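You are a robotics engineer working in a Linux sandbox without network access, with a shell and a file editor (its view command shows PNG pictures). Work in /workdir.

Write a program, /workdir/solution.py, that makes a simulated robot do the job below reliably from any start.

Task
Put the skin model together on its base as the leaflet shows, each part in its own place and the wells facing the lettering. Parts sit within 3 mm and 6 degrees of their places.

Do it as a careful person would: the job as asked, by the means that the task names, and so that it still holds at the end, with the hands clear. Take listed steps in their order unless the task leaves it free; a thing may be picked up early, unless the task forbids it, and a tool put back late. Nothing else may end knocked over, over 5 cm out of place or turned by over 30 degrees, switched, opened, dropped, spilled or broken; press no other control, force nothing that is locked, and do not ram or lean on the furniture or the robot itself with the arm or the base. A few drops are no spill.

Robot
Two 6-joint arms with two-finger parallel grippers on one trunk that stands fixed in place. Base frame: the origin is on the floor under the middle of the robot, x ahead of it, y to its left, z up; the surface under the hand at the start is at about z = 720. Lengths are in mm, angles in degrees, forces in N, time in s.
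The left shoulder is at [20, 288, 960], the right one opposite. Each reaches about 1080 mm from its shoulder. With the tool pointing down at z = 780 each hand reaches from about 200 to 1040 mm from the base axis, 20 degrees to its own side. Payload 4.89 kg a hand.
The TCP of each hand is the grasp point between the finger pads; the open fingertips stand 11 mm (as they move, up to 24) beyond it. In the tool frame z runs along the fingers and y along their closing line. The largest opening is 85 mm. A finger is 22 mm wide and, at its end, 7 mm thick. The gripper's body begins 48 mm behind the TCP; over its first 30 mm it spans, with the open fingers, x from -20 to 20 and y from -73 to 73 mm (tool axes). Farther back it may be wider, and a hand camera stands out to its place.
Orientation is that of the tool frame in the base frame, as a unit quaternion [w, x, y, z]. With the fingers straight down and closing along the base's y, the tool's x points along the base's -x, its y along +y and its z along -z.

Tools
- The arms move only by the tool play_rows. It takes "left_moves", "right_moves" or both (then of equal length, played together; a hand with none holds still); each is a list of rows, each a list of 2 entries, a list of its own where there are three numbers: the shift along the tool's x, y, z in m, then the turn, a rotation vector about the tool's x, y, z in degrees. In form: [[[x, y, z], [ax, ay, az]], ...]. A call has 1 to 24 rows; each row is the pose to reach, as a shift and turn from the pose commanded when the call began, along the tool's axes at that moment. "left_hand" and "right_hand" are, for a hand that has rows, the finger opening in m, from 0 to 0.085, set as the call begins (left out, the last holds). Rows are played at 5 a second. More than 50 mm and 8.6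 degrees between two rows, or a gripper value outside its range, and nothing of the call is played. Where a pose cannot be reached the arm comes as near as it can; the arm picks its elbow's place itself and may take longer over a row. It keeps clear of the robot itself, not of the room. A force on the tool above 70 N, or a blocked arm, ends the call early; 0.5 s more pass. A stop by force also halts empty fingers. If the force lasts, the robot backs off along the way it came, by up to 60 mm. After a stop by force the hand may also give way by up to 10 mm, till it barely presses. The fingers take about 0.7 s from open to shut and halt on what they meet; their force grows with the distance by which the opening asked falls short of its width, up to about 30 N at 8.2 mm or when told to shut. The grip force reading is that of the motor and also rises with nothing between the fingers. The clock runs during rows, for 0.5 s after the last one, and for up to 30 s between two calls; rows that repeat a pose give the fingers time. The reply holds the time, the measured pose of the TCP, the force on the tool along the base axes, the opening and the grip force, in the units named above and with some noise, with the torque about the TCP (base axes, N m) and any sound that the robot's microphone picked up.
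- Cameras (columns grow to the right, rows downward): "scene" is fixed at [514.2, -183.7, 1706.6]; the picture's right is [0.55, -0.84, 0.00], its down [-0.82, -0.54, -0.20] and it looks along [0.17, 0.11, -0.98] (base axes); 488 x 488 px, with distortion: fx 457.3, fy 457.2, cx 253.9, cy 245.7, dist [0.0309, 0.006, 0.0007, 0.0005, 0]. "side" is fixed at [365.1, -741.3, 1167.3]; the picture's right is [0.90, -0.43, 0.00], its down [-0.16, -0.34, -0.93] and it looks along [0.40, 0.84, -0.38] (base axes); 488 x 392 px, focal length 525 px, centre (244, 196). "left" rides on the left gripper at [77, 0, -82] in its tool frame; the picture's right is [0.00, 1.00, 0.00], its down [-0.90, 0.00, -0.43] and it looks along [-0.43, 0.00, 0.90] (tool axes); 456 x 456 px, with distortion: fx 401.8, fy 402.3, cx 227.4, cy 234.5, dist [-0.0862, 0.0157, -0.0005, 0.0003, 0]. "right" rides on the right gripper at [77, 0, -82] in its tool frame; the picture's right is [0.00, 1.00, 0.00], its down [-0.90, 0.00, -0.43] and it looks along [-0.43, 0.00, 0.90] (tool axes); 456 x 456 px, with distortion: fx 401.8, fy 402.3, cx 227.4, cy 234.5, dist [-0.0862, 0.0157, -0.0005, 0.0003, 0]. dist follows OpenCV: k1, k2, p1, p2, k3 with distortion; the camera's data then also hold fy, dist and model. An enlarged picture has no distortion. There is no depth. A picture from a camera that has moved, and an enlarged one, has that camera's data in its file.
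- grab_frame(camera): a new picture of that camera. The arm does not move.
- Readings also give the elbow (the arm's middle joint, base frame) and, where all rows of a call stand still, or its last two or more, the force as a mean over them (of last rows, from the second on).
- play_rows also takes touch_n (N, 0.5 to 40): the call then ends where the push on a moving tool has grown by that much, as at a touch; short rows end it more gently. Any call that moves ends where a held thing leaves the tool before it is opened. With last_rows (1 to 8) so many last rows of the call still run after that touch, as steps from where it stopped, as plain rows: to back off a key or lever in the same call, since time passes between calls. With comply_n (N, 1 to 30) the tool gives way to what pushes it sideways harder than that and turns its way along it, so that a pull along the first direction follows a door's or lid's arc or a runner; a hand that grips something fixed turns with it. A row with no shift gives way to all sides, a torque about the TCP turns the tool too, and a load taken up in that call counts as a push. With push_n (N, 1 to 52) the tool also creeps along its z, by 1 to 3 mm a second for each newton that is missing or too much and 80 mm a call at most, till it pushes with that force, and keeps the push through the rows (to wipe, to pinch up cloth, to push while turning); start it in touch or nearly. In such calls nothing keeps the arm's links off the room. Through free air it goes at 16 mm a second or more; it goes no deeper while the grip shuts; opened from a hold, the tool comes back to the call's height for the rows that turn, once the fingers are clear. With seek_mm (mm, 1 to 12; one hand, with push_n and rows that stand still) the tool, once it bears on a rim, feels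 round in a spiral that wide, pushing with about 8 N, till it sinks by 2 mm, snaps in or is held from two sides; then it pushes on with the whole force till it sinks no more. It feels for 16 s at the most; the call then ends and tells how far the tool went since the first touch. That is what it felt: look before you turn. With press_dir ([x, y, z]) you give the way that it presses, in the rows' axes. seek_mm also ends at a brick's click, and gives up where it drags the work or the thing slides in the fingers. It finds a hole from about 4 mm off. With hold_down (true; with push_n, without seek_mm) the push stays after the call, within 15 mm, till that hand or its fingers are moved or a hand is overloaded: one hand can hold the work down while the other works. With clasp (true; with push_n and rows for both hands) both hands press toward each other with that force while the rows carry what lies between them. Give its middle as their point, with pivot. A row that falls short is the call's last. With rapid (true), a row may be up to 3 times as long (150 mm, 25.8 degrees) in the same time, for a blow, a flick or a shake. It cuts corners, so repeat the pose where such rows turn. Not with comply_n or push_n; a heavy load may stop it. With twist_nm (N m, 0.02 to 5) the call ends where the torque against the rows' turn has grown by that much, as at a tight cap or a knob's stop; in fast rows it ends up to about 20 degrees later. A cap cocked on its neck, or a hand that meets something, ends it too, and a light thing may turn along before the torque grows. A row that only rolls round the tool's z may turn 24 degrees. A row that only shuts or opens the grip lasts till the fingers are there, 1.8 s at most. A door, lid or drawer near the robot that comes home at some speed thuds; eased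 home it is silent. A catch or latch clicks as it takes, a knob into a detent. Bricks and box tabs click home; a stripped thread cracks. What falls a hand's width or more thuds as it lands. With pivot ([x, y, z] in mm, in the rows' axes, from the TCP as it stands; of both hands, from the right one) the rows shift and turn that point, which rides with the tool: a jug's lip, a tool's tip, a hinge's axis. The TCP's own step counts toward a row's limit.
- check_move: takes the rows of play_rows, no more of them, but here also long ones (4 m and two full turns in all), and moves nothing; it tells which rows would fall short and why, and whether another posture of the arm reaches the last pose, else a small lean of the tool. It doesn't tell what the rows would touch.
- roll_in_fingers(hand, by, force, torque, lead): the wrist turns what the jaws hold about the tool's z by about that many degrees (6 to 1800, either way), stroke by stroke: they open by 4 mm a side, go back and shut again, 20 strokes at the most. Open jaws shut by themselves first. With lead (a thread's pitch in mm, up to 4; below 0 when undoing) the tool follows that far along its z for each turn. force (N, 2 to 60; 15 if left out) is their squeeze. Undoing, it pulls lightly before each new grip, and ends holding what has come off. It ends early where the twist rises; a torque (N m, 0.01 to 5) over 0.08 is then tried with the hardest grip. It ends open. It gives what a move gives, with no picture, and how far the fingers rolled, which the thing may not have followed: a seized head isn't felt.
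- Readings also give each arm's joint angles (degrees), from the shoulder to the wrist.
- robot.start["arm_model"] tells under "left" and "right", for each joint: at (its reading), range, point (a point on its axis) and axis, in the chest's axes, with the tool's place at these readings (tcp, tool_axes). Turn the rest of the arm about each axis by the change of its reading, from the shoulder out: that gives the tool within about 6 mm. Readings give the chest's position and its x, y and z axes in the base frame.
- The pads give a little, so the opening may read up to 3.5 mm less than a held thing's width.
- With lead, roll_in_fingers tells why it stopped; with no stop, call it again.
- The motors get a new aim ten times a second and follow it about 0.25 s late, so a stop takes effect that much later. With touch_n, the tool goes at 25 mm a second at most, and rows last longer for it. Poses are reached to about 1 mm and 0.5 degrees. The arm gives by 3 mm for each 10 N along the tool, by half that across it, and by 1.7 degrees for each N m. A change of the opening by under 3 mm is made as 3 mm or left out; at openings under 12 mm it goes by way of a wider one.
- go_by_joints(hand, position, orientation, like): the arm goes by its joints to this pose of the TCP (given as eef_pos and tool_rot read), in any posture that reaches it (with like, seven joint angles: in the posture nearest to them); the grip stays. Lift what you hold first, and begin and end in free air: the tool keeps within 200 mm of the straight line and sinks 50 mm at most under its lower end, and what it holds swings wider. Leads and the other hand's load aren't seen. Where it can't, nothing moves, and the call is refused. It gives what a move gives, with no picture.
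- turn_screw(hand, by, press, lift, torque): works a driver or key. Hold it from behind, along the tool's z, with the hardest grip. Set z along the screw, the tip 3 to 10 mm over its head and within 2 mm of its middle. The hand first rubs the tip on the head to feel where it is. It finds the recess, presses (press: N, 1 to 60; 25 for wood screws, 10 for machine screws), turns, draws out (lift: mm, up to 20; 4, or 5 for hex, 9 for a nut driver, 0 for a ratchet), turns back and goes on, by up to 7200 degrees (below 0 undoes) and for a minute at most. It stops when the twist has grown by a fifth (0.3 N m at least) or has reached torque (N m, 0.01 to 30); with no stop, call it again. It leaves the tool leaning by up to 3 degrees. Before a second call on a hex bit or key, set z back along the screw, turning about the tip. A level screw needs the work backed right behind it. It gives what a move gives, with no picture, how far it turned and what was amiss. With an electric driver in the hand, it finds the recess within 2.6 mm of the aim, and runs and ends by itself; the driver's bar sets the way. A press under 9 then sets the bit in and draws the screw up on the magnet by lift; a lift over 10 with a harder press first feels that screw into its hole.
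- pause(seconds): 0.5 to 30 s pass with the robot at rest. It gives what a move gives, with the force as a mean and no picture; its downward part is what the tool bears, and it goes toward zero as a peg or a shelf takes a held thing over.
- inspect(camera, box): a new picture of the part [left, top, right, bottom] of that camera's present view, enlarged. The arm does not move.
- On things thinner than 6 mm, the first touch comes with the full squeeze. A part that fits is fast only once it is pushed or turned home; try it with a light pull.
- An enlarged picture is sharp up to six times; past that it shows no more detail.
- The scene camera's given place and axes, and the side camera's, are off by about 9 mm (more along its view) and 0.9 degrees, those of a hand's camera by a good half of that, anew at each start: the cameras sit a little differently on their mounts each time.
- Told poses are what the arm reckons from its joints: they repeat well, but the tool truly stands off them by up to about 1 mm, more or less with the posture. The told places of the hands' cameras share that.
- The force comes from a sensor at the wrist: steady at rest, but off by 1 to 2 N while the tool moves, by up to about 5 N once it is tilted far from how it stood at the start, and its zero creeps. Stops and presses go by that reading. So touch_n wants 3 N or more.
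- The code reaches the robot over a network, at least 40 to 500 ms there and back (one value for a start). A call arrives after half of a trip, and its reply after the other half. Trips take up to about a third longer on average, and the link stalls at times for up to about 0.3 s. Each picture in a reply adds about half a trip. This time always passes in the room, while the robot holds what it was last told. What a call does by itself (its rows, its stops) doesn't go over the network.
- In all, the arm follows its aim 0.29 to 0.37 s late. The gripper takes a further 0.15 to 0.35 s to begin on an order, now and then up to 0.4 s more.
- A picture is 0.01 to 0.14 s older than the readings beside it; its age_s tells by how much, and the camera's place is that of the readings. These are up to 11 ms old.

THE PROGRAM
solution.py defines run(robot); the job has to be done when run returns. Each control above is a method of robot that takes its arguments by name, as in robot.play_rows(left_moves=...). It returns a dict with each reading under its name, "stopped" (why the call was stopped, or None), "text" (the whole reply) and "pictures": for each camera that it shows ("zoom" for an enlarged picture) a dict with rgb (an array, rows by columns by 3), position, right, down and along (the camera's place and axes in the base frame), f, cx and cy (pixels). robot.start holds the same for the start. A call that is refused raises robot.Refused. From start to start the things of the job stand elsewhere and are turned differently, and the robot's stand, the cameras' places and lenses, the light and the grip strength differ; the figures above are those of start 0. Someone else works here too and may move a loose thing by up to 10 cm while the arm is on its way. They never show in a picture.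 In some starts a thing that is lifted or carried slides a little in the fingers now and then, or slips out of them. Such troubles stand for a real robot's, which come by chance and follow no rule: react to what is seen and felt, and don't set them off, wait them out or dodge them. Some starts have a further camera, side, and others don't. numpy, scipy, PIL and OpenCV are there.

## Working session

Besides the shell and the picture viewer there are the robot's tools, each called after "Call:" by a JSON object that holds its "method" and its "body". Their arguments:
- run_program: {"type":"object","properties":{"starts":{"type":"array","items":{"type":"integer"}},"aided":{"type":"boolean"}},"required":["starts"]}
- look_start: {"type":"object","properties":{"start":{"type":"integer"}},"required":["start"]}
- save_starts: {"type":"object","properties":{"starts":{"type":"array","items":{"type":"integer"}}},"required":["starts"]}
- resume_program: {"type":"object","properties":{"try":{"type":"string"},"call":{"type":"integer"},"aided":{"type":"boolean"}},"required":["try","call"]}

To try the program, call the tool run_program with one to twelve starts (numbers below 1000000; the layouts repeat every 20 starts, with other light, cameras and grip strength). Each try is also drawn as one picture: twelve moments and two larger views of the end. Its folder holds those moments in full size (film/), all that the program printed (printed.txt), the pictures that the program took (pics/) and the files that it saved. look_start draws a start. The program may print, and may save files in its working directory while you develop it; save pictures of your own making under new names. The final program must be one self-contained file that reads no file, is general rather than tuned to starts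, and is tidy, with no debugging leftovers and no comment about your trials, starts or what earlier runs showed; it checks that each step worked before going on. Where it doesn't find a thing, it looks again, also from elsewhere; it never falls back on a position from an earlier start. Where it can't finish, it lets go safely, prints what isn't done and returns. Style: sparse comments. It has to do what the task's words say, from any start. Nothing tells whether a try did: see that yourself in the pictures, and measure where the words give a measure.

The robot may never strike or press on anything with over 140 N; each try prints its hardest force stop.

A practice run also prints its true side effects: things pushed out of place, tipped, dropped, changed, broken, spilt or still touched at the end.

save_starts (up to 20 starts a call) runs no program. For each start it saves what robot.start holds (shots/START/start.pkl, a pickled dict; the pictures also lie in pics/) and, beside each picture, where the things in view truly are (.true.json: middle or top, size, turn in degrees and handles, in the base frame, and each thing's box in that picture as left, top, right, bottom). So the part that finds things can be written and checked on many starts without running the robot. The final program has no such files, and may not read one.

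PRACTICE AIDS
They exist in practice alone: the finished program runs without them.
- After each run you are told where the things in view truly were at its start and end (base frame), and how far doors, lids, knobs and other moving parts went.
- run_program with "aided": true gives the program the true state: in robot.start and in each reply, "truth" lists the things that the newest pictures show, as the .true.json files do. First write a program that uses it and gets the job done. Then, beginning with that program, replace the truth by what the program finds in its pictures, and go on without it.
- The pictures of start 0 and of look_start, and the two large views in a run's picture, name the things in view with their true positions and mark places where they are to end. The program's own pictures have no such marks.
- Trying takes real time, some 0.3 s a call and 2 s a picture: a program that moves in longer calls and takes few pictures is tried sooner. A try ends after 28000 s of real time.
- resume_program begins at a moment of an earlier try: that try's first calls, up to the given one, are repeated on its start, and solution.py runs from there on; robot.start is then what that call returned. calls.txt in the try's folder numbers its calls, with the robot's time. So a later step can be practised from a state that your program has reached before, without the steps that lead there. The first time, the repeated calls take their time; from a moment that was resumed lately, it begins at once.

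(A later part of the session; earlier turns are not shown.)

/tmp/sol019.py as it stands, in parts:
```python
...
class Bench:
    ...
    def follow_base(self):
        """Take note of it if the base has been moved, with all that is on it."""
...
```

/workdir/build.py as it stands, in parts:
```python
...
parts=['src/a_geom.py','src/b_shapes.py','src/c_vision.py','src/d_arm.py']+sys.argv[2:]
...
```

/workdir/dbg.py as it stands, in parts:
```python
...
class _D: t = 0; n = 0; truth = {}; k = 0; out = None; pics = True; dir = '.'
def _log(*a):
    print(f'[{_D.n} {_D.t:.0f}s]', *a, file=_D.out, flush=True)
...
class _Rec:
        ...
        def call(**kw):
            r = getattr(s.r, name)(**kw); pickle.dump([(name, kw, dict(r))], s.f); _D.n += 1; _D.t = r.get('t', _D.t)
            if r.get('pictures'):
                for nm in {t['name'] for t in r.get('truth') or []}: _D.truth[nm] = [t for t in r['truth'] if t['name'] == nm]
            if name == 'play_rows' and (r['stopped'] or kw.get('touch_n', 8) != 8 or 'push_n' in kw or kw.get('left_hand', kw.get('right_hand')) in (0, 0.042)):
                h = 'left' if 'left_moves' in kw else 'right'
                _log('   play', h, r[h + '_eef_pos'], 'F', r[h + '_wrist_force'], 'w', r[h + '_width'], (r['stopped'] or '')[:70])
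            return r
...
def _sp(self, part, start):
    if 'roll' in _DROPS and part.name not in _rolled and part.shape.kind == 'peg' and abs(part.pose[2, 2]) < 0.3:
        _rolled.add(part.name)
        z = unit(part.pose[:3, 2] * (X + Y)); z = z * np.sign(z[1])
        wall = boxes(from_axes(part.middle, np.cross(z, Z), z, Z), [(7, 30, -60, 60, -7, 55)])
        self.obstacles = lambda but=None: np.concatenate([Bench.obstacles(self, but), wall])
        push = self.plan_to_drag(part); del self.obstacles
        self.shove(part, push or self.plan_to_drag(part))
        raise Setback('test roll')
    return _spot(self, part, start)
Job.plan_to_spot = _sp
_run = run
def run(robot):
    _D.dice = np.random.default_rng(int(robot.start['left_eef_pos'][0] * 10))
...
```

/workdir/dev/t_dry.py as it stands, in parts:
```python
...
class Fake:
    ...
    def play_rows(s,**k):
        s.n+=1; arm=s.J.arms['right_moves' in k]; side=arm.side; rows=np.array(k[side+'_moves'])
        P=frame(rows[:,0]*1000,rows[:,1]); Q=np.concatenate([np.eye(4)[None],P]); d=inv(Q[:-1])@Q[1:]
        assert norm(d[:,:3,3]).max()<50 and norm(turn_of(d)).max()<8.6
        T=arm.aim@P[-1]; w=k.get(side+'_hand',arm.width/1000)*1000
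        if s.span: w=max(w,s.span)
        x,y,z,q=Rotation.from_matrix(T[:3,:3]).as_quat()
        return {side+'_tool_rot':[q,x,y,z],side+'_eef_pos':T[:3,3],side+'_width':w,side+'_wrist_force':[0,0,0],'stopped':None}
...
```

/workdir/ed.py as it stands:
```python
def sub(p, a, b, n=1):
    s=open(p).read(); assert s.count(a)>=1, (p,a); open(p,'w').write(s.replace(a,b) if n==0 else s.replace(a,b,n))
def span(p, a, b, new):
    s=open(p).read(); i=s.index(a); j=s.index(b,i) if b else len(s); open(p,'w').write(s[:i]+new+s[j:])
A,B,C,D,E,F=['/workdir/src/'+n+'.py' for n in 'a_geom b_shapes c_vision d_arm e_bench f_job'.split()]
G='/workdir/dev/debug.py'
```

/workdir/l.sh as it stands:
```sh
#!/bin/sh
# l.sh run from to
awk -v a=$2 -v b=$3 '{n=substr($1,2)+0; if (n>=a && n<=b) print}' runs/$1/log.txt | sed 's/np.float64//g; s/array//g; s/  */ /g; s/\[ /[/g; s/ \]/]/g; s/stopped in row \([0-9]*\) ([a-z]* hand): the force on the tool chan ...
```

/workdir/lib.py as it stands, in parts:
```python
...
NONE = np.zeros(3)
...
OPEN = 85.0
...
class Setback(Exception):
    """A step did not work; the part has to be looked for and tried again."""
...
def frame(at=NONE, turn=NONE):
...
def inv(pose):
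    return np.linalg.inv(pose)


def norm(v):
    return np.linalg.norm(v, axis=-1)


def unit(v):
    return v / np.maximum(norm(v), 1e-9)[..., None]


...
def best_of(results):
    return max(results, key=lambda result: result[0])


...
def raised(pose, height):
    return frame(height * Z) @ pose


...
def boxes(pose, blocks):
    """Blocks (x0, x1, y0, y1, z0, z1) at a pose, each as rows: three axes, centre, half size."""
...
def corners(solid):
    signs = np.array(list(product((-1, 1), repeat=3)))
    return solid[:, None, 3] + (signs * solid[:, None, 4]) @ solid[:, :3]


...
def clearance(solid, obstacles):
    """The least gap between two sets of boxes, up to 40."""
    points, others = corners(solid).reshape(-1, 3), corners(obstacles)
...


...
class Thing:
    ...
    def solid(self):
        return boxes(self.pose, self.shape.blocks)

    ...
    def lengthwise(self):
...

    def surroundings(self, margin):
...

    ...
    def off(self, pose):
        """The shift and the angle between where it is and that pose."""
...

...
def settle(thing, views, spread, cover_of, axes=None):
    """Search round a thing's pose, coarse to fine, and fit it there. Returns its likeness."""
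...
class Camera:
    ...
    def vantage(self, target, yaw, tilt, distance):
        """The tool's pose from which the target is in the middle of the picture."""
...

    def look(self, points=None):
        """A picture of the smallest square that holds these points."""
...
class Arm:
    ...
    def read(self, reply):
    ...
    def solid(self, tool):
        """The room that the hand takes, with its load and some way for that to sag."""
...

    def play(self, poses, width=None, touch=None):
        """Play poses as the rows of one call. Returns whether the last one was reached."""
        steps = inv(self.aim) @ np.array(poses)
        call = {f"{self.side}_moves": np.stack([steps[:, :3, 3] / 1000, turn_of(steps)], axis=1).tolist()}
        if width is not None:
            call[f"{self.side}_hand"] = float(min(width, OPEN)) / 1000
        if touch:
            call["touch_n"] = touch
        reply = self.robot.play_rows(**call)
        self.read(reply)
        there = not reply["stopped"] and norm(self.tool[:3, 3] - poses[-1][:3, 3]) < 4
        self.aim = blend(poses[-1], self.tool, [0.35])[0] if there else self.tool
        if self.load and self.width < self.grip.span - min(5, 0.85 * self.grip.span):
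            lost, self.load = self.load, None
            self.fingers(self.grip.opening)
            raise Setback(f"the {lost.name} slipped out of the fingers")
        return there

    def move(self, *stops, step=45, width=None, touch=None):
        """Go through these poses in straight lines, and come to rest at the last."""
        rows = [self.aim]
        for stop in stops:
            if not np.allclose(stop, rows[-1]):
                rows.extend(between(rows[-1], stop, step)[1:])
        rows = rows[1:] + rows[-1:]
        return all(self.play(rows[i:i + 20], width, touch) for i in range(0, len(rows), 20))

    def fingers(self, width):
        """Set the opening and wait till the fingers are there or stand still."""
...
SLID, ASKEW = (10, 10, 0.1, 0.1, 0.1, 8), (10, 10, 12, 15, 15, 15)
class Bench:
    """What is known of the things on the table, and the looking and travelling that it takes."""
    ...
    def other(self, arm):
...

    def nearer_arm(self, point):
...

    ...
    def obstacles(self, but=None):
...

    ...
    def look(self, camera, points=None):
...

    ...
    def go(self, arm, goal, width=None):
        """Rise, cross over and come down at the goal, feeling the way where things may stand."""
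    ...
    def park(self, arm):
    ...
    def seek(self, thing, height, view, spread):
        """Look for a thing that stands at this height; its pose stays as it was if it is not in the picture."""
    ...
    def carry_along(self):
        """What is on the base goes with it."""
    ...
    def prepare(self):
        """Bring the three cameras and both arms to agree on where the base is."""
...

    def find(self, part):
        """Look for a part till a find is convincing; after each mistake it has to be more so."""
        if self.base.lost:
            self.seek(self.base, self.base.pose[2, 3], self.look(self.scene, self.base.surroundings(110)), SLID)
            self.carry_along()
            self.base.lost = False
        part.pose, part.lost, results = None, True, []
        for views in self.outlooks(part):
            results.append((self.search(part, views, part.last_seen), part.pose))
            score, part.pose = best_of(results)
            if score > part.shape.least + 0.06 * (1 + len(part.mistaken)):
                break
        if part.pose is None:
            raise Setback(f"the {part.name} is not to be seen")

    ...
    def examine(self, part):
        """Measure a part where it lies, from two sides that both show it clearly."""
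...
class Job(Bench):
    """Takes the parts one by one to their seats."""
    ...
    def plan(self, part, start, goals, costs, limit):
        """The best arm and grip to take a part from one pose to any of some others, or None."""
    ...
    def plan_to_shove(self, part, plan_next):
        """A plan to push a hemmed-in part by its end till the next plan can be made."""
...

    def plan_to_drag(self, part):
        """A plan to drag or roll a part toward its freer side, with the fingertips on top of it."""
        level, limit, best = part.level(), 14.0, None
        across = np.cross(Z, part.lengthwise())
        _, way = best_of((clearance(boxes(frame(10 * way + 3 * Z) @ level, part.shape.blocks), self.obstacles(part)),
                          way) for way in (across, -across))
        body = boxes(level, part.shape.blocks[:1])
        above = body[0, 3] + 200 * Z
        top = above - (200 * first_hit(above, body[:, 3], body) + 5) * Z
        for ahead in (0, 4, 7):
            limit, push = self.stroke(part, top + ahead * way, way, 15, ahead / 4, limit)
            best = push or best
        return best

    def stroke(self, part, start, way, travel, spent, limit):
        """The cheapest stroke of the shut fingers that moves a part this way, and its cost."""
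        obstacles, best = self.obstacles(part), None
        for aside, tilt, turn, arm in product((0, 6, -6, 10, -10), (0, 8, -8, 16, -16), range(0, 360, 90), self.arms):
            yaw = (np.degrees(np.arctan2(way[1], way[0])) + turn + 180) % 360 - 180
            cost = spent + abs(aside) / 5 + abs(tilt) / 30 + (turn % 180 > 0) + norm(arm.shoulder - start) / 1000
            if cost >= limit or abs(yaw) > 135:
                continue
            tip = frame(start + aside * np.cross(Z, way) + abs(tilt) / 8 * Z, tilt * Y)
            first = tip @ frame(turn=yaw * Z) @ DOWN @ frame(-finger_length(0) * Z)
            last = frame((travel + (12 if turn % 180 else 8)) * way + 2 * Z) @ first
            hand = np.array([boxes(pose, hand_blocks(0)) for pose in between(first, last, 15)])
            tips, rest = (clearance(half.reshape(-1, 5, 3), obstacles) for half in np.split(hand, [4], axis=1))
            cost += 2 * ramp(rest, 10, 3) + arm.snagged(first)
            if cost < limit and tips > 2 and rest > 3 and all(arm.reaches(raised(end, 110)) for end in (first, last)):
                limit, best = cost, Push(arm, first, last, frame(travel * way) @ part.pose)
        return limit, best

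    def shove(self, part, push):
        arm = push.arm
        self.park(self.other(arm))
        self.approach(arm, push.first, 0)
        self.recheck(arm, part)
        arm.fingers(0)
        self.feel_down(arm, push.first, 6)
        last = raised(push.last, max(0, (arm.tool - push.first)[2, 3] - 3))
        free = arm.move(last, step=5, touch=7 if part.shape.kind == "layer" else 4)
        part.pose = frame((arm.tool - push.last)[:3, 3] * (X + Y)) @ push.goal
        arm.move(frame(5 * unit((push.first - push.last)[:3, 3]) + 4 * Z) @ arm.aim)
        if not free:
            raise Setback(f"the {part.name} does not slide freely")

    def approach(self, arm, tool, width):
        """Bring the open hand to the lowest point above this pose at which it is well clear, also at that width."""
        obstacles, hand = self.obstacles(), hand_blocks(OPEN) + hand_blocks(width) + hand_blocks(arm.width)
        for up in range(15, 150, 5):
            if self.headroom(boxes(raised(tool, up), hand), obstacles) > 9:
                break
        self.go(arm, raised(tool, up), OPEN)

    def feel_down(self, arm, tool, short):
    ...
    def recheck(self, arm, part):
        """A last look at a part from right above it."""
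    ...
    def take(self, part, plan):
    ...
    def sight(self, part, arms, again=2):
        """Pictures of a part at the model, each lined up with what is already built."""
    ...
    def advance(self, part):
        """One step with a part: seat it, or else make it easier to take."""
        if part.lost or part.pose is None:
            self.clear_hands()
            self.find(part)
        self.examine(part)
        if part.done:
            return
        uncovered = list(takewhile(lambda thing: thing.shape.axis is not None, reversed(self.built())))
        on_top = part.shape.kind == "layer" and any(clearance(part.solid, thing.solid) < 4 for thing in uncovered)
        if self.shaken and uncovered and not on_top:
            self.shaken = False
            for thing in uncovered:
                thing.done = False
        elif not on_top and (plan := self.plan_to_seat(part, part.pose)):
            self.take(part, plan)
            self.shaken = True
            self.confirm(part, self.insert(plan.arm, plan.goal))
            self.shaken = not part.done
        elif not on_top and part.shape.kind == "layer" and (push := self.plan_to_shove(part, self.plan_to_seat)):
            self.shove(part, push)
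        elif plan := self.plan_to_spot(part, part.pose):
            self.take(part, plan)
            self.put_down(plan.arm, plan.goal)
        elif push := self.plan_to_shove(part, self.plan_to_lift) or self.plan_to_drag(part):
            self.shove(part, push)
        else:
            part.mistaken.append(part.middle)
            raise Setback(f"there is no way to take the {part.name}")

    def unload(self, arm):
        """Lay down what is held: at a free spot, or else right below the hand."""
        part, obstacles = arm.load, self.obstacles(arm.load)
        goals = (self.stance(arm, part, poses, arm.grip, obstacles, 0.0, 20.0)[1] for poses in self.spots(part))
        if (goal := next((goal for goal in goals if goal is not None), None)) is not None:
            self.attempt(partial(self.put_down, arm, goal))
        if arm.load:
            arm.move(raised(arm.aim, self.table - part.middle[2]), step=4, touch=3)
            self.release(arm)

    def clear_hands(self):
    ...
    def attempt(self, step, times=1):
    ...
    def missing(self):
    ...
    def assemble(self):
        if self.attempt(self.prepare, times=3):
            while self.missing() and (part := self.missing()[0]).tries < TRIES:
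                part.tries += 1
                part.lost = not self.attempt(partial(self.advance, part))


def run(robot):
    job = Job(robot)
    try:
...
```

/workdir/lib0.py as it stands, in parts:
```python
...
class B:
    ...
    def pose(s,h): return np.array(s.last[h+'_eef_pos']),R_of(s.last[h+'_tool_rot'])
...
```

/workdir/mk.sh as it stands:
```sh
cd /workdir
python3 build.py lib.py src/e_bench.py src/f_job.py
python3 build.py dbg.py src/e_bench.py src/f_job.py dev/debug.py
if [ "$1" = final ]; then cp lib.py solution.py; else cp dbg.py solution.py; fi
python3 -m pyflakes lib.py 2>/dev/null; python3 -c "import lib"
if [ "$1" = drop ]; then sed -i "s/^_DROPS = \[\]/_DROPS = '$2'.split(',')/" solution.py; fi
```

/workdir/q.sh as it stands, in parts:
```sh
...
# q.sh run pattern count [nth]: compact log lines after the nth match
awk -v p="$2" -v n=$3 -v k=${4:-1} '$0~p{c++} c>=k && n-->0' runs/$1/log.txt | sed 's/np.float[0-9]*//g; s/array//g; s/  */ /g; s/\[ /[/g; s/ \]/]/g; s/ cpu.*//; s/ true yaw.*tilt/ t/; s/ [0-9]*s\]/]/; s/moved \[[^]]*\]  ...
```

```bash
cd /workdir && cat > e2.py <<'E'
from ed import *
import re
sub(D,'''    def play(self, poses, width=None, touch=None):''','''    def play(self, poses, width=None, **forces):''')
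sub(D,'''        if touch:
            call["touch_n"] = touch
        reply = self.robot.play_rows(**call)
''','''        reply = self.robot.play_rows(**call, **forces)
''')
sub(D,"def move(self, *stops, step=45, width=None, touch=None):","def move(self, *stops, step=45, width=None, **forces):")
sub(D,"self.play(rows[i:i + 20], width, touch)","self.play(rows[i:i + 20], width, **forces)")
for f in (E,F):
    s=open(f).read(); open(f,'w').write(re.sub(r'\btouch=','touch_n=',s))
span(F,'    def plan_to_drag','    def stroke','''    def plan_to_drag(self, part):
        """A plan to drag or roll a part toward its freer side, with the fingertips on its top."""
        level, limit, best = part.level(), 14.0, None
        across = np.cross(Z, part.lengthwise())
        _, way = best_of((clearance(boxes(frame(15 * way + 3 * Z) @ level, part.shape.blocks), self.obstacles(part)),
                          way) for way in (across, -across))
        body = corners(boxes(level, part.shape.blocks))[0]
        top = body[body[:, 2] > body[:, 2].max() - 4].mean(axis=0) - 5 * Z
        for ahead in (0, 4, 7, 10):
            limit, push = self.stroke(part, top + ahead * way, way, 15, ahead / 4, limit)
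            best = push or best
        return best

''')
span(F,'    def shove','    def approach','''    def shove(self, part, push, dragging=False):
        arm = push.arm
        self.park(self.other(arm))
        self.approach(arm, push.first, 0)
        if not part.done:
            self.recheck(arm, part)
        arm.fingers(0)
        self.feel_down(arm, push.first, 7)
        if dragging:
            arm.move(raised(push.last, (arm.aim - push.last)[2, 3]), step=1.5, push_n=5, comply_n=8)
        elif not arm.move(push.last, step=5, touch_n=7 if part.shape.kind == "layer" else 4):
            arm.snags.append(push.first)
        part.pose = frame((arm.tool - push.last)[:3, 3] * (X + Y)) @ push.goal
        arm.move(frame(5 * unit((push.first - push.last)[:3, 3]) * (not dragging) + 6 * Z) @ arm.aim)

''')
sub(F,'''        elif push := self.plan_to_shove(part, self.plan_to_lift) or self.plan_to_drag(part):
            self.shove(part, push)
''','''        elif push := self.plan_to_shove(part, self.plan_to_lift):
            self.shove(part, push)
        elif push := self.plan_to_drag(part):
            self.shove(part, push, dragging=True)
''')
sub(F,'''    def unload(self, arm):''','''    def trim(self, vessel):
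        """See that a covered vessel sticks out alike at both ends; if it has slid, push it back by one of them."""
        self.follow_base()
        arm, vessel.pose = self.nearer_arm(vessel.middle), vessel.goal
        self.park(self.other(arm))
        self.go(arm, arm.camera.vantage(vessel.middle, 0, 20, 250), OPEN)
        views = self.sight(vessel, [arm])
        if settle(vessel, views, (0.1, 6, 0.1, 0.1, 0.1, 0.1), self.cover, vessel.pose) < vessel.shape.least:
            raise Setback(f"the {vessel.name} is not to be seen in its groove")
        shift, _ = vessel.off(vessel.goal)
        if norm(shift) > 1.6:
            behind = vessel.middle + (vessel.shape.size[1] / 2 + 19) * unit(shift) - 5 * Z
            if push := self.stroke(vessel, behind, -unit(shift), norm(shift), 0, 14.0)[1]:
                self.shove(vessel, push)
            raise Setback(f"the {vessel.name} has slid along its groove")

    def unload(self, arm):''')
sub(F,'''                part.lost = not self.attempt(partial(self.advance, part))
''','''                part.lost = not self.attempt(partial(self.advance, part))
        if not self.missing():
            for vessel in (part for part in self.parts if part.shape.kind == "vessel"):
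                vessel.done = self.attempt(partial(self.trim, vessel), times=4)
''')
sub(E,'''    def find(self, part):
        """Look for a part till a find is convincing; after each mistake it has to be more so."""
        if self.base.lost:
            self.seek(self.base, self.base.pose[2, 3], self.look(self.scene, self.base.surroundings(110)), SLID)
            self.carry_along()
            self.base.lost = False
''','''    def follow_base(self):
        if self.base.lost:
            self.seek(self.base, self.base.pose[2, 3], self.look(self.scene, self.base.surroundings(110)), SLID)
            self.carry_along()
            self.base.lost = False

    def find(self, part):
        """Look for a part till a find is convincing; after each mistake it has to be more so."""
        self.follow_base()
''')
sub(G,"_run = run\n",'''_assemble = Job.assemble
def _as(self):
    if 'lean' not in _DROPS: return _assemble(self)
    self.prepare(); p = self.parts[8]
    for x in (26, 20, 14):
        for _ in range(4):
            self.examine(p)
            goals = np.array([self.base.pose @ frame((53.5 + x - 8, dy, 24)) for dy in range(-110, 111, 10)])
            room = np.array([clearance(boxes(frame((8, 0, -19)) @ g, [(-10, 50, -76, 76, 0, 30)]), np.concatenate([q.solid for q in self.parts if q is not p] + [self.board.solid[1:]])) for g in goals])
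            goals = goals[room > min(3, room.max() - 1)]
            if plan := self.plan(p, p.pose, goals, lambda t: 0.0, 14): break
            if push := self.plan_to_shove(p, self.plan_to_seat): self.shove(p, push)
        if not plan: return
        self.take(p, plan); self.go(plan.arm, plan.goal @ inv(plan.arm.in_hand))
        plan.arm.load = None; plan.arm.fingers(85); self.clear_hands(); self.find(p)
        for _ in range(4):
            self.examine(p); _log('LEAN', np.degrees(np.arccos(p.pose[2, 2])))
            if abs(p.pose[2, 2]) > 0.98: break
            wall = boxes(self.base.pose, [(-28, 28, -76, 76, 22, 84)])
            self.obstacles = lambda but=None: np.concatenate([Bench.obstacles(self, but), wall])
            push = self.plan_to_drag(p); del self.obstacles
            if not push: return
            self.attempt(partial(self.shove, p, push, True))
Job.assemble = _as
_trim = Job.trim
_knocked = set()
def _tr(self, v):
    if 'slide' in _DROPS and v.name not in _knocked:
        _knocked.add(v.name); way = X * _D.dice.choice([-1, 1]); v.pose = v.goal
        self.shove(v, self.stroke(v, v.middle - 61 * way - 5 * Z, way, _D.dice.uniform(2, 9), 0, 14.0)[1])
    return _trim(self, v)
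Job.trim = _tr
_run = run
''')
sub(G,"self.shove(part, push or self.plan_to_drag(part))","self.shove(part, push or self.plan_to_drag(part), True)")
E
PYTHONPATH=. python3 e2.py && sh mk.sh drop lean && grep -n "touch_n" lib.py | cut -c1-150
```

```text
1032:        if not there or (slow > 0 and not arm.move(goal, step=8, touch_n=8)):
1393:        elif not arm.move(push.last, step=5, touch_n=7 if part.shape.kind == "layer" else 4):
1407:        if not arm.move(tool, step=5, touch_n=4) and norm(arm.tool[:3, 3] - tool[:3, 3]) > short:
1513:            free = arm.move(raised(seated, height - 1), raised(seated, depth), step=4, touch_n=5 + min(stops, 3) * 1.5)
1547:        arm.move(raised(goal, -6) @ inv(arm.in_hand), step=4, touch_n=3)
1605:            arm.move(raised(arm.aim, self.table - part.middle[2]), step=4, touch_n=3)
```

```bash
cd /workdir && cat > e3.py <<'E'
from ed import *
span(F,'        if dragging:\n','    def approach','''        last = raised(push.last, max(0, (arm.tool - push.first)[2, 3] - 2))
        if dragging:
            arm.move(last, step=1.5, push_n=5, comply_n=8)
        elif not arm.move(last, step=5, touch_n=7 if part.shape.kind == "layer" else 4):
            arm.snags.append(push.first)
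        part.pose = frame((arm.tool - push.last)[:3, 3] * (X + Y)) @ push.goal
        back = NONE if dragging else 5 * unit((push.first - push.last)[:3, 3])
        arm.move(frame(back + 6 * Z) @ arm.aim)

''')
E
PYTHONPATH=. python3 e3.py && sh mk.sh drop lean && sed -n '/def shove/,/def approach/p' lib.py
```

```text
    def shove(self, part, push, dragging=False):
        arm = push.arm
        self.park(self.other(arm))
        self.approach(arm, push.first, 0)
        if not part.done:
            self.recheck(arm, part)
        arm.fingers(0)
        self.feel_down(arm, push.first, 7)
        last = raised(push.last, max(0, (arm.tool - push.first)[2, 3] - 2))
        if dragging:
            arm.move(last, step=1.5, push_n=5, comply_n=8)
        elif not arm.move(last, step=5, touch_n=7 if part.shape.kind == "layer" else 4):
            arm.snags.append(push.first)
        part.pose = frame((arm.tool - push.last)[:3, 3] * (X + Y)) @ push.goal
        back = NONE if dragging else 5 * unit((push.first - push.last)[:3, 3])
        arm.move(frame(back + 6 * Z) @ arm.aim)

    def approach(self, arm, tool, width):
```

Call:
{"method": "run_program", "body": {"starts": [80,81,83], "aided": true}}

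```text
start 80: the program ran to its end; ended at 447 s after 185 calls; force stops 0; side effects: none; picture: runs/024_start80/film.png
truly, at the start (base frame, mm): fat layer middle [870.0, 120.0, 741.0], turned -90.0 degrees; dermis layer middle [900.0, -180.0, 746.0], turned -88.0 degrees; epidermis layer middle [801.0, -10.0, 734.0], turned -90.0 degrees; model artery middle [750.0, 190.0, 742.0], turned -90.0 degrees; model vein middle [750.0, -210.0, 742.0], turned -90.0 degrees; hair follicle middle [660.0, 215.0, 762.0], turned -90.0 degrees; sweat gland middle [663.0, -299.0, 743.0], turned 109.0 degrees; nerve ending middle [653.0, 270.0, 740.0], turned -69.0 degrees; hair follicle middle [660.0, -235.0, 762.0], turned -90.0 degrees; purple toner plug middle [642.0, -377.0, 726.0], turned 90.0 degrees; yellow toner plug middle [642.0, -334.0, 726.0], turned 90.0 degrees; red toner plug middle [642.0, -419.0, 726.0], turned 90.0 degrees; orange toner plug middle [642.0, -462.0, 726.0], turned 90.0 degrees; skin model base middle [705.0, -10.0, 776.0], turned -90.0 degrees; blue toner plug middle [642.0, -504.0, 726.0], turned 90.0 degrees; yellow toner plug middle [702.0, -356.0, 726.0], turned 90.0 degrees
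truly, at the end (base frame, mm): fat layer middle [870.0, 120.0, 741.0], turned -90.0 degrees; dermis layer middle [900.0, -180.0, 746.0], turned -88.0 degrees; epidermis layer middle [788.0, -109.0, 734.0], turned -93.0 degrees; model artery middle [750.0, 190.0, 742.0], turned -90.0 degrees; model vein middle [750.0, -210.0, 742.0], turned -90.0 degrees; hair follicle middle [660.0, 215.0, 762.0], turned -90.0 degrees; sweat gland middle [663.0, -299.0, 743.0], turned 109.0 degrees; nerve ending middle [653.0, 270.0, 740.0], turned -69.0 degrees; hair follicle middle [660.0, -235.0, 762.0], turned -90.0 degrees; orange toner plug middle [642.0, -462.0, 726.0], turned 90.0 degrees; blue toner plug middle [642.0, -504.0, 726.0], turned 90.0 degrees; red toner plug middle [642.0, -419.0, 726.0], turned 90.0 degrees; green toner plug middle [642.0, -547.0, 726.0], turned 90.0 degrees; purple toner plug middle [642.0, -377.0, 726.0], turned 90.0 degrees; yellow toner plug middle [642.0, -334.0, 726.0], turned 90.0 degrees; purple face towel middle [700.0, 426.0, 743.0], its own corners [[628.0, 504.0, 728.0], [622.0, 347.0, 739.0], [764.0, 355.0, 753.0], [716.0, 482.0, 763.0]], 29% lying open
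Not in place: fat layer, artery, vein, dermis, sweat gland, nerve ending, left hair, right hair, epidermis.

start 81: the program ran to its end; ended at 154 s after 61 calls; force stops 0; side effects: none; picture: runs/024_start81/film.png
truly, at the start (base frame, mm): fat layer middle [858.0, 271.0, 741.0], turned 84.0 degrees; dermis layer middle [870.0, -40.0, 746.0], turned -90.0 degrees; epidermis layer middle [801.0, 90.0, 734.0], turned -90.0 degrees; model artery middle [750.0, 290.0, 742.0], turned -90.0 degrees; model vein middle [750.0, -110.0, 742.0], turned -90.0 degrees; hair follicle middle [660.0, 315.0, 762.0], turned -90.0 degrees; sweat gland middle [667.0, -64.0, 751.0], turned 111.0 degrees; nerve ending middle [657.0, 227.0, 748.0], turned -111.0 degrees; hair follicle middle [660.0, -135.0, 762.0], turned -90.0 degrees; skin model base middle [705.0, 90.0, 776.0], turned -90.0 degrees; purple toner plug middle [642.0, -277.0, 726.0], turned 90.0 degrees; red toner plug middle [642.0, -319.0, 726.0], turned 90.0 degrees; purple toner plug middle [702.0, -298.0, 726.0], turned 90.0 degrees; yellow toner plug middle [642.0, -234.0, 726.0], turned 90.0 degrees; yellow toner plug middle [702.0, -256.0, 726.0], turned 90.0 degrees; red toner plug middle [702.0, -340.0, 726.0], turned 90.0 degrees
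truly, at the end (base frame, mm): fat layer middle [858.0, 271.0, 741.0], turned 84.0 degrees; dermis layer middle [870.0, -40.0, 746.0], turned -90.0 degrees; epidermis layer middle [801.0, 90.0, 734.0], turned -90.0 degrees; model artery middle [750.0, 290.0, 742.0], turned -90.0 degrees; model vein middle [750.0, -110.0, 742.0], turned -90.0 degrees; hair follicle middle [660.0, 315.0, 762.0], turned -90.0 degrees; sweat gland middle [667.0, -64.0, 751.0], turned 111.0 degrees; nerve ending middle [657.0, 227.0, 748.0], turned -111.0 degrees; hair follicle middle [660.0, -135.0, 762.0], turned -90.0 degrees; green toner plug middle [642.0, -447.0, 726.0], turned 90.0 degrees; blue toner plug middle [642.0, -404.0, 726.0], turned 90.0 degrees; orange toner plug middle [642.0, -362.0, 726.0], turned 90.0 degrees; red toner plug middle [642.0, -319.0, 726.0], turned 90.0 degrees; purple face towel middle [700.0, 526.0, 743.0], its own corners [[628.0, 604.0, 728.0], [622.0, 447.0, 739.0], [764.0, 455.0, 753.0], [716.0, 582.0, 763.0]], 29% lying open; white towel dish middle [700.0, 525.0, 740.0], turned -90.0 degrees; green toner plug middle [702.0, -468.0, 726.0], turned 90.0 degrees
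Not in place: fat layer, artery, vein, dermis, sweat gland, nerve ending, left hair, right hair, epidermis.

start 83: the program ran to its end; ended at 485 s after 178 calls; force stops 0; side effects: none; picture: runs/024_start83/film.png
truly, at the start (base frame, mm): fat layer middle [870.0, 120.0, 741.0], turned -90.0 degrees; dermis layer middle [874.0, -180.0, 746.0], turned -92.0 degrees; epidermis layer middle [801.0, -10.0, 734.0], turned -90.0 degrees; model artery middle [750.0, 190.0, 742.0], turned -90.0 degrees; model vein middle [750.0, -210.0, 742.0], turned -90.0 degrees; hair follicle middle [660.0, 215.0, 762.0], turned -90.0 degrees; sweat gland middle [666.0, -161.0, 751.0], turned -122.0 degrees; nerve ending middle [606.0, 288.0, 740.0], turned -168.0 degrees; hair follicle middle [660.0, -235.0, 762.0], turned -90.0 degrees; yellow toner plug middle [642.0, -334.0, 726.0], turned 90.0 degrees; purple toner plug middle [642.0, -377.0, 726.0], turned 90.0 degrees; red toner plug middle [642.0, -419.0, 726.0], turned 90.0 degrees; yellow toner plug middle [702.0, -356.0, 726.0], turned 90.0 degrees; purple toner plug middle [702.0, -398.0, 726.0], turned 90.0 degrees; orange toner plug middle [642.0, -462.0, 726.0], turned 90.0 degrees; red toner plug middle [702.0, -440.0, 726.0], turned 90.0 degrees
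truly, at the end (base frame, mm): fat layer middle [870.0, 120.0, 741.0], turned -90.0 degrees; dermis layer middle [874.0, -180.0, 746.0], turned -92.0 degrees; epidermis layer middle [788.0, -108.0, 734.0], turned -93.0 degrees; model artery middle [750.0, 190.0, 742.0], turned -90.0 degrees; model vein middle [750.0, -210.0, 742.0], turned -90.0 degrees; hair follicle middle [660.0, 215.0, 762.0], turned -90.0 degrees; sweat gland middle [666.0, -161.0, 751.0], turned -122.0 degrees; nerve ending middle [606.0, 288.0, 740.0], turned -168.0 degrees; hair follicle middle [660.0, -235.0, 762.0], turned -90.0 degrees; orange toner plug middle [642.0, -462.0, 726.0], turned 90.0 degrees; blue toner plug middle [642.0, -504.0, 726.0], turned 90.0 degrees; red toner plug middle [642.0, -419.0, 726.0], turned 90.0 degrees; green toner plug middle [642.0, -547.0, 726.0], turned 90.0 degrees; purple toner plug middle [642.0, -377.0, 726.0], turned 90.0 degrees; yellow toner plug middle [642.0, -334.0, 726.0], turned 90.0 degrees; purple face towel middle [700.0, 426.0, 743.0], its own corners [[628.0, 504.0, 728.0], [622.0, 347.0, 739.0], [764.0, 355.0, 753.0], [716.0, 482.0, 763.0]], 29% lying open
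Not in place: fat layer, artery, vein, dermis, sweat gland, nerve ending, left hair, right hair, epidermis.
```

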